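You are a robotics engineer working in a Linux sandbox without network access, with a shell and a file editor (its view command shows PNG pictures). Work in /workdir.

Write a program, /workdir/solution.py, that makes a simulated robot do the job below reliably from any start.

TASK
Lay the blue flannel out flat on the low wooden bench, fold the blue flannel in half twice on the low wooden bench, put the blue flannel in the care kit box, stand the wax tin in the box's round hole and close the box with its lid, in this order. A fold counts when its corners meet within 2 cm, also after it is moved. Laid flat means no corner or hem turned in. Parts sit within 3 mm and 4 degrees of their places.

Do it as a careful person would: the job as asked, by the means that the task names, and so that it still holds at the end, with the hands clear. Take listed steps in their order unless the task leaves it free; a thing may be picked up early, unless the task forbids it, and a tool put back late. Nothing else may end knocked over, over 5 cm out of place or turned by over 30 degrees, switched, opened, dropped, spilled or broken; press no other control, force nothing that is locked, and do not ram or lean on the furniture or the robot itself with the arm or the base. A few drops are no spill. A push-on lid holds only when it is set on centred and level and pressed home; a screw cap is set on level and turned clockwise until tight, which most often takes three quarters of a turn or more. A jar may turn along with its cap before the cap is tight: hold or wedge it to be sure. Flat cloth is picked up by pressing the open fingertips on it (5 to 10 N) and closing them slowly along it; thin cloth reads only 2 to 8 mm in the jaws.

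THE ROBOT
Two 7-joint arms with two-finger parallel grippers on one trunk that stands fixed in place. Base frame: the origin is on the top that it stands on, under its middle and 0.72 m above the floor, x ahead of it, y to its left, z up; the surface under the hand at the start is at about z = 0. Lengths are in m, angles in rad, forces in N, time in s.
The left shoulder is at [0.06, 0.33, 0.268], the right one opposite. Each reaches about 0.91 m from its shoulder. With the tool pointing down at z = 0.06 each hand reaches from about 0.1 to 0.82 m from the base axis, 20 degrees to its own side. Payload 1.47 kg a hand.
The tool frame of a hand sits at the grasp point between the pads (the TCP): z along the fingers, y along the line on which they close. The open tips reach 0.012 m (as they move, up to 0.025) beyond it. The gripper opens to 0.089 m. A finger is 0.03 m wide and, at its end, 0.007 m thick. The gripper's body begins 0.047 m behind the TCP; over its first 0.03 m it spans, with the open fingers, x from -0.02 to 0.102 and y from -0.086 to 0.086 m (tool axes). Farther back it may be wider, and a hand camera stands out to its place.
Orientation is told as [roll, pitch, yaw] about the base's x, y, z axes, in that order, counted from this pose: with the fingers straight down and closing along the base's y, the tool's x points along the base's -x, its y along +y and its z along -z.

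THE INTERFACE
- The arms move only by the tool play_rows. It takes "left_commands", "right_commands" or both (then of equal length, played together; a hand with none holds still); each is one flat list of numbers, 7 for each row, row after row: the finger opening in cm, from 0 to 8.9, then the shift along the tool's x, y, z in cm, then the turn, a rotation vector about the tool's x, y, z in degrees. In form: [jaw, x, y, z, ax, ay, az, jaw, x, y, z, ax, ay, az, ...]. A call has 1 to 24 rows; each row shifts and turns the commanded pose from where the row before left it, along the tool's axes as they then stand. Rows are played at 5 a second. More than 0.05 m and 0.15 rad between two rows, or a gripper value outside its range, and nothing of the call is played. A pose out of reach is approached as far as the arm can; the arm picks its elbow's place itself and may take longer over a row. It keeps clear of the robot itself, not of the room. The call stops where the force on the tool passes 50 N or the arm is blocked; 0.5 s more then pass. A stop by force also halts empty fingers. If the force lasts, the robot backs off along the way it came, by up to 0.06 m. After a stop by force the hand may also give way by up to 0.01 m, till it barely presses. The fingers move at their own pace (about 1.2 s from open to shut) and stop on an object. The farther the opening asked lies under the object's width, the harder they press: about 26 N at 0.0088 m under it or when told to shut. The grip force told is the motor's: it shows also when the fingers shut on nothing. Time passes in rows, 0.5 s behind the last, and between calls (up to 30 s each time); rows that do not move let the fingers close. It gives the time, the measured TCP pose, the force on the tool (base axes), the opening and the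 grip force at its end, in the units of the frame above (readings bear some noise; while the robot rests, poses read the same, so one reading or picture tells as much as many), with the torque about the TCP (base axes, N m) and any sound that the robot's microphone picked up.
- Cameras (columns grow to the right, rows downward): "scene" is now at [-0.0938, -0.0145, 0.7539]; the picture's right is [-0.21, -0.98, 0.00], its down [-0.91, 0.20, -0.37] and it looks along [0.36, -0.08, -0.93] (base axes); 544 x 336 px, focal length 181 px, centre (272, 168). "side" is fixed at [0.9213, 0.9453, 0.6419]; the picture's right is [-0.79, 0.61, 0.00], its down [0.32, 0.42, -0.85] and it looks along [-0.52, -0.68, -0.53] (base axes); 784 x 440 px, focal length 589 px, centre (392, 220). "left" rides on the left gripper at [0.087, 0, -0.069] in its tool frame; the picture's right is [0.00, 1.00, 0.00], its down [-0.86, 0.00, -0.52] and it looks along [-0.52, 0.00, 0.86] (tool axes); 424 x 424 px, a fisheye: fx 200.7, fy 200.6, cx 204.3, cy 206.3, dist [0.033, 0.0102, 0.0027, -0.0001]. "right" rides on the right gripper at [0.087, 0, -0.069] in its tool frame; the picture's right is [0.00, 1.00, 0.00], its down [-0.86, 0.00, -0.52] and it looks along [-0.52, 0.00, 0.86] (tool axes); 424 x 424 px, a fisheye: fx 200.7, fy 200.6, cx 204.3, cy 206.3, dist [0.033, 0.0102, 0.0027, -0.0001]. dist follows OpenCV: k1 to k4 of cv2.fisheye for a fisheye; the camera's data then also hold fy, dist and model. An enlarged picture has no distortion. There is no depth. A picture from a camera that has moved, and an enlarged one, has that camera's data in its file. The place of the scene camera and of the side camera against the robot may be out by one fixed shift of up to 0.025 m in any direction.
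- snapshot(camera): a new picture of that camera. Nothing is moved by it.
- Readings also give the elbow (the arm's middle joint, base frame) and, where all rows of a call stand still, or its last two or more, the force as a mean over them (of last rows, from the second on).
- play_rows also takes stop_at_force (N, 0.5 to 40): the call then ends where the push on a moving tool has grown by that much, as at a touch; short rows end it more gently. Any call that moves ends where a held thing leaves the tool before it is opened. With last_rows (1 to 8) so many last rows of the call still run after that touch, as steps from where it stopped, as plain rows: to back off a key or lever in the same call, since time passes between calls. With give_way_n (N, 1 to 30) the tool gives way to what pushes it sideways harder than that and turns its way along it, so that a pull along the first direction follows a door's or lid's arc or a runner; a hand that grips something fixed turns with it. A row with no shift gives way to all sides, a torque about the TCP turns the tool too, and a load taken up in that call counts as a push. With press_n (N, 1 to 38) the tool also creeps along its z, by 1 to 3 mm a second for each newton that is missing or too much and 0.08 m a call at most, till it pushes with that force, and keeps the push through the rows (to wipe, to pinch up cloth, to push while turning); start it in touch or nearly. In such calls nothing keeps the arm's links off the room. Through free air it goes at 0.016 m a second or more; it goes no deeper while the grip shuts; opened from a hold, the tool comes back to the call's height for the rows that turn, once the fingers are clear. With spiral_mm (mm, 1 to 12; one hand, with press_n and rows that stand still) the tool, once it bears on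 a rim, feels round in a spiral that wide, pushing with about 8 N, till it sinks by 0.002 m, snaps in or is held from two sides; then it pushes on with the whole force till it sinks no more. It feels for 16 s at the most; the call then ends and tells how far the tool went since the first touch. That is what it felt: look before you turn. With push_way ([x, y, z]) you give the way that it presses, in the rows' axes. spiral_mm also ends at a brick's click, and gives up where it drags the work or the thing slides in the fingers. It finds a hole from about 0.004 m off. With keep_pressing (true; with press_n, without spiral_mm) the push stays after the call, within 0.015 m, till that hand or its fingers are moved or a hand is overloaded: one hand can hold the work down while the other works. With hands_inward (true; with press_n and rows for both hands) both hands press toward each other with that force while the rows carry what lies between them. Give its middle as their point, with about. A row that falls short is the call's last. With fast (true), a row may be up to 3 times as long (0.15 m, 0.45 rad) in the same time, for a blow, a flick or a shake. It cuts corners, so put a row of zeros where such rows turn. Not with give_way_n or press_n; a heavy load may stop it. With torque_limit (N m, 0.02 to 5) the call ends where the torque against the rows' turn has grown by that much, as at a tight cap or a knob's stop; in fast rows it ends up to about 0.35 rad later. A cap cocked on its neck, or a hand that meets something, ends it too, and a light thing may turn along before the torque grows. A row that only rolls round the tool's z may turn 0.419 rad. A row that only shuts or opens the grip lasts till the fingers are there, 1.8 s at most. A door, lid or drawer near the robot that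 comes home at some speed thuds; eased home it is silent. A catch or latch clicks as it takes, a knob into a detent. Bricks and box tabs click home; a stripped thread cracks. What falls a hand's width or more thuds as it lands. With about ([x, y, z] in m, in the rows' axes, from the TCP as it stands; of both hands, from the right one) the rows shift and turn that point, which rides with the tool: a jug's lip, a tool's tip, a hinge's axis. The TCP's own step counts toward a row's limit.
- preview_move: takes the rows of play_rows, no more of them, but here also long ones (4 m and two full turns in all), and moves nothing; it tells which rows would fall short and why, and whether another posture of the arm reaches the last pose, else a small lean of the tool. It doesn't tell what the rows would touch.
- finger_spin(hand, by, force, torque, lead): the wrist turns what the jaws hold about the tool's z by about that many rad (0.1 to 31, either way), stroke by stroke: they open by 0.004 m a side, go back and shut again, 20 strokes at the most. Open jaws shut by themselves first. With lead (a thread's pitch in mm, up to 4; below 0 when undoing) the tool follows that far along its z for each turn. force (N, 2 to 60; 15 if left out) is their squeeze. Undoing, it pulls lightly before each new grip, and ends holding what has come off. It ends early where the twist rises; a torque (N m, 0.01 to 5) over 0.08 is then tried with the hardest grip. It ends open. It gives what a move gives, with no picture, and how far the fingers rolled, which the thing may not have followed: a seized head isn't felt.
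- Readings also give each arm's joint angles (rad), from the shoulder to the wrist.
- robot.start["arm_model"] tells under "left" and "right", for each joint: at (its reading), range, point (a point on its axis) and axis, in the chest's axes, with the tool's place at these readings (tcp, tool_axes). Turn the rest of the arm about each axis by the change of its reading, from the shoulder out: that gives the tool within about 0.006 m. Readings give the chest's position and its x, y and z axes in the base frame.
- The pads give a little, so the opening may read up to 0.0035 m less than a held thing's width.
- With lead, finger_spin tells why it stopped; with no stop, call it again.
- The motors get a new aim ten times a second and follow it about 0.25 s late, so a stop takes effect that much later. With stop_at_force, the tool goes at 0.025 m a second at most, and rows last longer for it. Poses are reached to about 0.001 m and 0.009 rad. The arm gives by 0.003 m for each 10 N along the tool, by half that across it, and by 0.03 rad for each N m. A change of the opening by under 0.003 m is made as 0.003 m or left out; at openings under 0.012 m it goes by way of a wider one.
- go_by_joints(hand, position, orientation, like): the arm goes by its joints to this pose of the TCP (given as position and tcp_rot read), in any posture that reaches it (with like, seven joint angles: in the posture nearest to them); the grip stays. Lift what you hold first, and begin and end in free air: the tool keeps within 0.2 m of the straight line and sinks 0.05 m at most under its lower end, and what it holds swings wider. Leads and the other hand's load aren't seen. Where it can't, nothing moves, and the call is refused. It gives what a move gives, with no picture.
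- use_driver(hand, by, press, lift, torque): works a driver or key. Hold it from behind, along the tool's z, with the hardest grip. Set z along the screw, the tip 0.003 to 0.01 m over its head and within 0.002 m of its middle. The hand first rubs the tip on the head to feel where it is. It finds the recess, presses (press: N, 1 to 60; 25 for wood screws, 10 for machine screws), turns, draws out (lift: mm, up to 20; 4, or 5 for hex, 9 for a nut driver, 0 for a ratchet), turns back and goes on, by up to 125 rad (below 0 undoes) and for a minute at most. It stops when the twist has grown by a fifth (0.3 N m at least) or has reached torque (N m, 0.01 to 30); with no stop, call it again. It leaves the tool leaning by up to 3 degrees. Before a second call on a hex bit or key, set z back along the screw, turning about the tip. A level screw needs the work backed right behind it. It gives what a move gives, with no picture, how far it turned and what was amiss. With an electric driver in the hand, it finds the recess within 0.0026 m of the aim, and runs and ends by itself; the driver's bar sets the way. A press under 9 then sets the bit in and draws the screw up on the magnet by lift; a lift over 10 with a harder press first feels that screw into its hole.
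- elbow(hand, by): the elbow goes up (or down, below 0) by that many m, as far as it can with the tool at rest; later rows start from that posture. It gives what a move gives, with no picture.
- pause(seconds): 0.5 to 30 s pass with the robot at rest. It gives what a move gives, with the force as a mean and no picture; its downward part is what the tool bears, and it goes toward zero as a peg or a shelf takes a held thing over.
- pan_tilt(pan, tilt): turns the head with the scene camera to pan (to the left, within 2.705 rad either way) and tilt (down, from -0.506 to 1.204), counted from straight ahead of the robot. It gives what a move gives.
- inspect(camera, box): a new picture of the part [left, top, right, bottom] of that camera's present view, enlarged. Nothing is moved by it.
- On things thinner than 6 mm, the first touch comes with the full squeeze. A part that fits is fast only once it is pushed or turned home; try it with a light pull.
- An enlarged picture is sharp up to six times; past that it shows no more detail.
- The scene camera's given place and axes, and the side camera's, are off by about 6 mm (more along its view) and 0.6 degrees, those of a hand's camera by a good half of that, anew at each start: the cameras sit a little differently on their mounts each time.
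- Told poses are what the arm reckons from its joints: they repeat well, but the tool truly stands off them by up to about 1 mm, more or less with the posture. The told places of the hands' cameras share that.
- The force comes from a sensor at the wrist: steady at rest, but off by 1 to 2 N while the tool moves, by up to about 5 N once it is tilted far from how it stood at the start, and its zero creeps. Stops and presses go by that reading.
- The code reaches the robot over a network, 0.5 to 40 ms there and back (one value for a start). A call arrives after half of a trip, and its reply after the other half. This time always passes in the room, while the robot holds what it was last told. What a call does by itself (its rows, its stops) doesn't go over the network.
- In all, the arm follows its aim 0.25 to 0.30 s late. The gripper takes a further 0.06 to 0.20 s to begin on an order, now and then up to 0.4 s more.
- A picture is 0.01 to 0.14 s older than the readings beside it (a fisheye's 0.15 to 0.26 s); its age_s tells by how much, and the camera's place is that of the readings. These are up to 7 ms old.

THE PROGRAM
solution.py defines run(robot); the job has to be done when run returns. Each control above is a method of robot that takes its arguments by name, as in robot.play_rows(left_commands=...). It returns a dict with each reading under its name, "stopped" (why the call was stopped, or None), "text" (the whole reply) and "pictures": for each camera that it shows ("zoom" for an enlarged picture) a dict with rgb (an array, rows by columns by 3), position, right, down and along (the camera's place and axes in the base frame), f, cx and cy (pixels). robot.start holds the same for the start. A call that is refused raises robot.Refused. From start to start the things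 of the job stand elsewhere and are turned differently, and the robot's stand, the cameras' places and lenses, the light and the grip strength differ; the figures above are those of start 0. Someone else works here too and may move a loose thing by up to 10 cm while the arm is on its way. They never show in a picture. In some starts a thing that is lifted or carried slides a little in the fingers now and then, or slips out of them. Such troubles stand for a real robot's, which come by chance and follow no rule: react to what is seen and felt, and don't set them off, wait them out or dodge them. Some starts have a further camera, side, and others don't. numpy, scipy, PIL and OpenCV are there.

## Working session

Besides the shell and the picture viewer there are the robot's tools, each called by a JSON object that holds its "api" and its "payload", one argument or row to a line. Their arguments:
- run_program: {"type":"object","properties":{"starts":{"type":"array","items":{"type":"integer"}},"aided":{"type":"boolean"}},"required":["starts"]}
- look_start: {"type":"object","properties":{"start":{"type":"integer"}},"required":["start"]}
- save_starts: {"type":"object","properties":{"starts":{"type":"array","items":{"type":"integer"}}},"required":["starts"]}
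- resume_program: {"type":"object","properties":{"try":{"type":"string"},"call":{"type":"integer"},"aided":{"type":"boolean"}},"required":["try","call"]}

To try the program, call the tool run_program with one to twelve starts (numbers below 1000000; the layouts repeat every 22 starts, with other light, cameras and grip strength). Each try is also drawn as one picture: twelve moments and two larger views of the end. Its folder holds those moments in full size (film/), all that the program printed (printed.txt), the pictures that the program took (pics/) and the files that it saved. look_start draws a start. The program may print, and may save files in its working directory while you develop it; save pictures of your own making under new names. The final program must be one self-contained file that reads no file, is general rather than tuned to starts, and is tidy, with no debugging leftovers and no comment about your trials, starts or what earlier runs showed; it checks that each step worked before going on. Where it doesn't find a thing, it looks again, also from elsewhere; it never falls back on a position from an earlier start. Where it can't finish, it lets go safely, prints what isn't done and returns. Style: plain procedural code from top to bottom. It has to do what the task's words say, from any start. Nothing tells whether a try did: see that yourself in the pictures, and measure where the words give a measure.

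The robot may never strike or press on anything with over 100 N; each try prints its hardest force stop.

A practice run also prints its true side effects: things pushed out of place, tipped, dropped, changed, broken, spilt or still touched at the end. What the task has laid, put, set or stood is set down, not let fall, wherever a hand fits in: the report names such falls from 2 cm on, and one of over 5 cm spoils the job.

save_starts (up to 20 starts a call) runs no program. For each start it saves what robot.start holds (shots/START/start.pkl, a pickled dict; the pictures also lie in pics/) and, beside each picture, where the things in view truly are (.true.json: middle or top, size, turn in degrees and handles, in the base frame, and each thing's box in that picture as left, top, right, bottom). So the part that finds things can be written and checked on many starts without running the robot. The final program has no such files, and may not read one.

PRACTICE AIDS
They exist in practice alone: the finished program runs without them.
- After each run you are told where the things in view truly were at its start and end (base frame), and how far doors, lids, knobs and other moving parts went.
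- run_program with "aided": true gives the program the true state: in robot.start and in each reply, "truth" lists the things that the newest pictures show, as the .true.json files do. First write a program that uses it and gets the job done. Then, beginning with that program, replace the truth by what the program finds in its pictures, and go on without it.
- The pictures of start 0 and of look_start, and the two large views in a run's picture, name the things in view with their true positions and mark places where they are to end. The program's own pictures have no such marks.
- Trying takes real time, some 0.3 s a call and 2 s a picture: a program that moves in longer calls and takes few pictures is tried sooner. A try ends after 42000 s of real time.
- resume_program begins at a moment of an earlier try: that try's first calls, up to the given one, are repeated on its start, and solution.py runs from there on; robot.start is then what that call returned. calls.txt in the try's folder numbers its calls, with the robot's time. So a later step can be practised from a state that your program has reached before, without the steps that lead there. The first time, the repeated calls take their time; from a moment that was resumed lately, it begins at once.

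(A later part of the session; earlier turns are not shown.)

View /workdir/v/a.png

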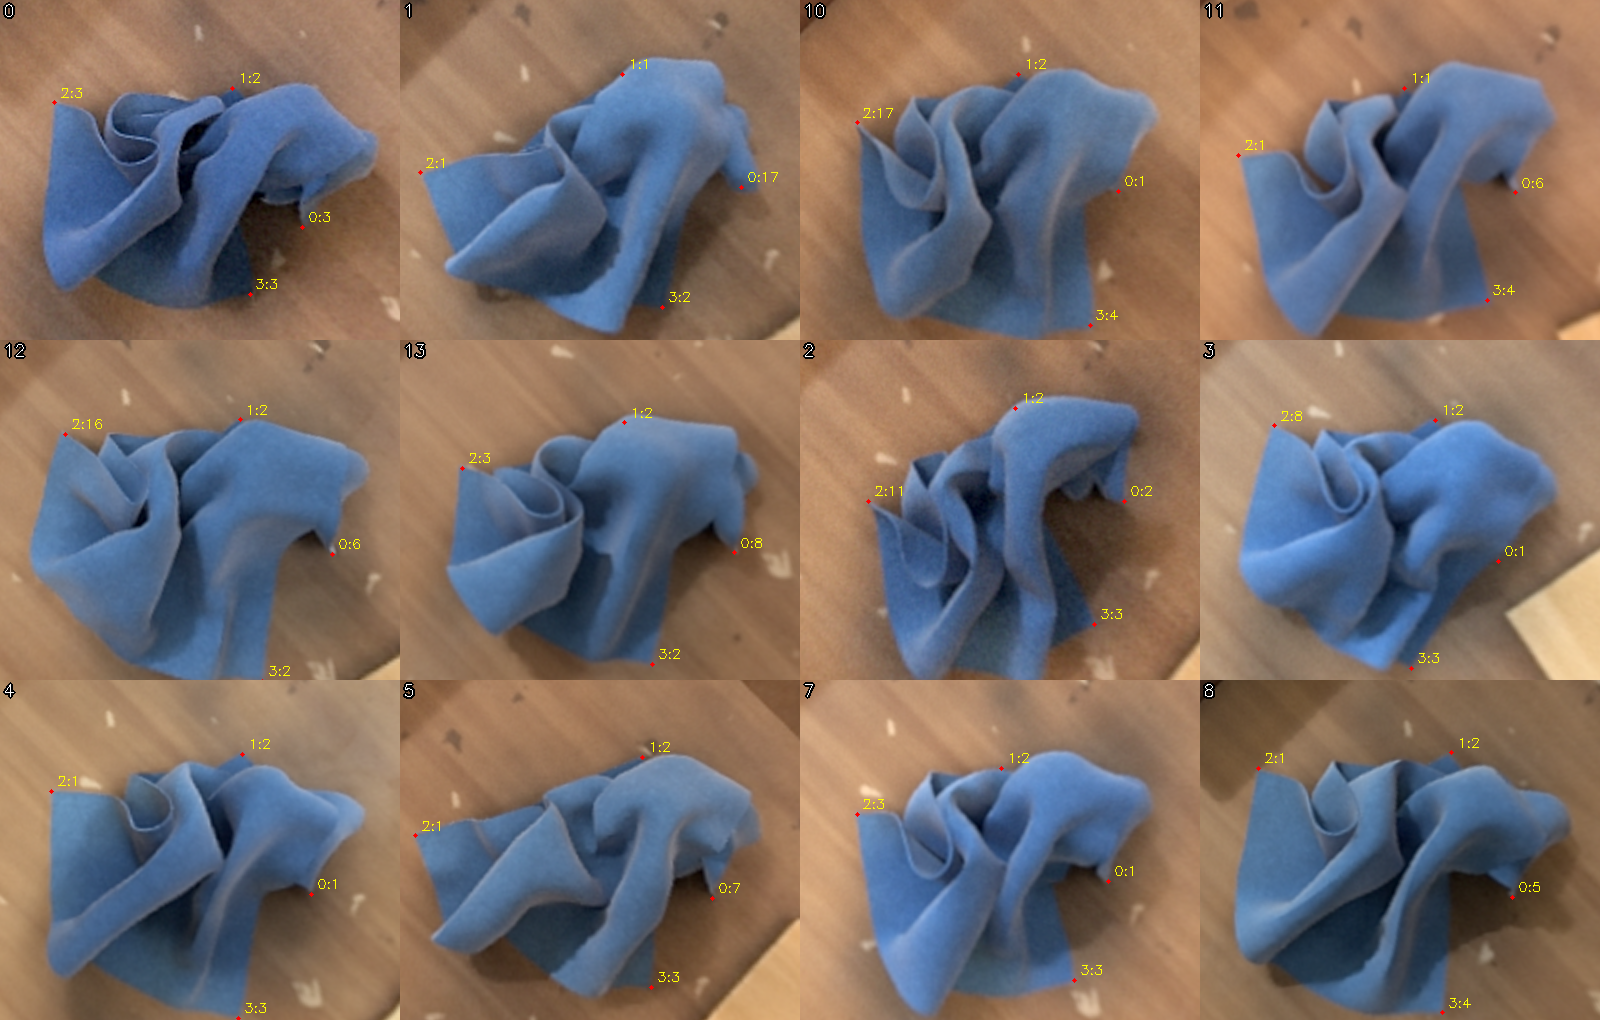

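```bash
cd /workdir; grep -A22 "fell short" runs/007_start11/log.txt | head -8 | cut -c1-330; grep -B4 "fell short" runs/007_start11/log.txt | cut -c1-260|head -4; grep -h "fell short" -A25 runs/007_start11/log.txt | grep -i "joint\|short\|reach" | cut -c1-300; grep -h "work place" runs/007_start*/log.txt | cut -c16-100 | sort | uniq | head -30
```

```text
[ 100.5   809] fell short left [ 0.3247  0.3282  0.1    -2.2026  0.      0.      0.03  ] clock: 100.5
left_position: [0.3275, 0.3257, 0.0377]
left_tcp_rot: [0.4, -0.002, -2.203]
left_wrist_force: [-0.1, -0.2, -0.6]
left_torque: [0.03, -0.06, 0.02]
left_grip_width: 0.0295
left_grasp_force: 0.1
left_joint angles: [0.129, -0.286, -0.017, 3.047, 1.41, 0.194, -0.323]
[  93.3   714] hanging left [ 0.4692  0.2212  0.129  -2.199  -0.0024  0.0018  0.    ] F [-0.5, 0.1, 0.0] w 0.0025 28.0 q [0.187, -0.054, 0.072, 2.33, 0.009, 0.867, 1.196]
[  93.3   714] hanging right [ 0.3113  0.0013  0.1289 -2.201  -0.0055  0.0077  0.    ] F [0.0, -0.4, -0.3] w 0.0025 14.0 q [0.14, -0.103, 0.771, 2.347, 0.096, 0.878, -0.094]
[  93.3   716] f1 top true [[0.318, -0.015, 0.001], [0.483, 0.223, 0.002], [0.449, 0.259, 0.003], [0.29, 0.007, 0.001]] 0.143 0.15
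[  96.9   772] f1 landed true [[0.281, 0.013, 0.002], [0.448, 0.253, 0.002], [0.43, 0.278, 0.001], [0.258, 0.034, 0.001]] 0.022 0.5
[ 100.5   809] fell short left [ 0.3247  0.3282  0.1    -2.2026  0.      0.      0.03  ] clock: 100.5
left_joint angles: [0.129, -0.286, -0.017, 3.047, 1.41, 0.194, -0.323]
left hand out of reach, approached as far as the arm can: row 1 (row 1: the arm would meet the robot's body; short by 0.008 m and 0.0 rad)
right_joint angles: [0.325, 1.367, 1.543, 2.014, -1.477, 1.854, 1.377]
left joints allow a turn about the tool's z of: [0.0, 0.0]
right joints allow a turn about the tool's z of: [0.0, 0.0]
[ 102.1   820] fell short left [ 0.3753  0.4275  0.2    -2.2026 -0.      0.      0.03  ] clock: 102.1
left_joint angles: [0.127, -0.288, -0.019, 3.049, 1.407, 0.194, -0.323]
left hand out of reach, approached as far as the arm can: row 1 (row 1: the arm would meet the robot's body; short by 0.031 m and 0.052 rad)
right_joint angles: [0.04, 1.365, 1.656, 2.238, -1.438, 1.841, 1.332]
left joints allow a turn about the tool's z of: [0.0, -3.316]
right joints allow a turn about the tool's z of: [1.745, -4.363]
work place [0.31 0.16] 45.0 room 0.028587902116189612 arms 0.018345983381978764
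work place [0.33 0.13] 37.5 room 0.0443464762837556 arms 0.030085356374484118
work place [0.33 0.17] 59.99999999999999 room 0.013366232970899769 arms 0.00121288813
work place [0.34 0.13] 45.0 room 0.02750486939564621 arms 0.019390719404264206
work place [0.34 0.14] 45.0 room 0.02156453788156666 arms 0.038641646541993036
work place [0.34 0.14] 45.0 room 0.05843824050618072 arms 0.038641646541993036
work place [0.34 0.16] 45.0 room 0.042438801975136484 arms 0.026806877349532132
work place [0.36 0.12] 37.5 room 0.06648139539662258 arms 0.03864999999999999
work place [0.36 0.13] 52.50000000000001 room 0.037873980281931376 arms 0.02249345373
work place [0.38 0.17] 37.5 room 0.023492629587241867 arms 0.010234301591396266
work place [0.38 0.19] 37.5 room 0.011106068677988884 arms -0.003476198572389677
work place [0.39 0.11] 52.50000000000001 room 0.036427574331570844 arms 0.02135669620
work place [0.39 0.11] 52.50000000000001 room 0.03786248312033275 arms 0.021356696204
work place [0.39 0.12] 52.50000000000001 room 0.028649399738518856 arms 0.01334400980
work place [0.4  0.04] 45.0 room 0.04814217026629223 arms 0.034508766196729546
work place [0.41 0.07] 52.50000000000001 room 0.05448549572190339 arms 0.038125612603
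work place [0.41 0.15] 37.5 room 0.010556211726377107 arms 0.0008737967222900433
```

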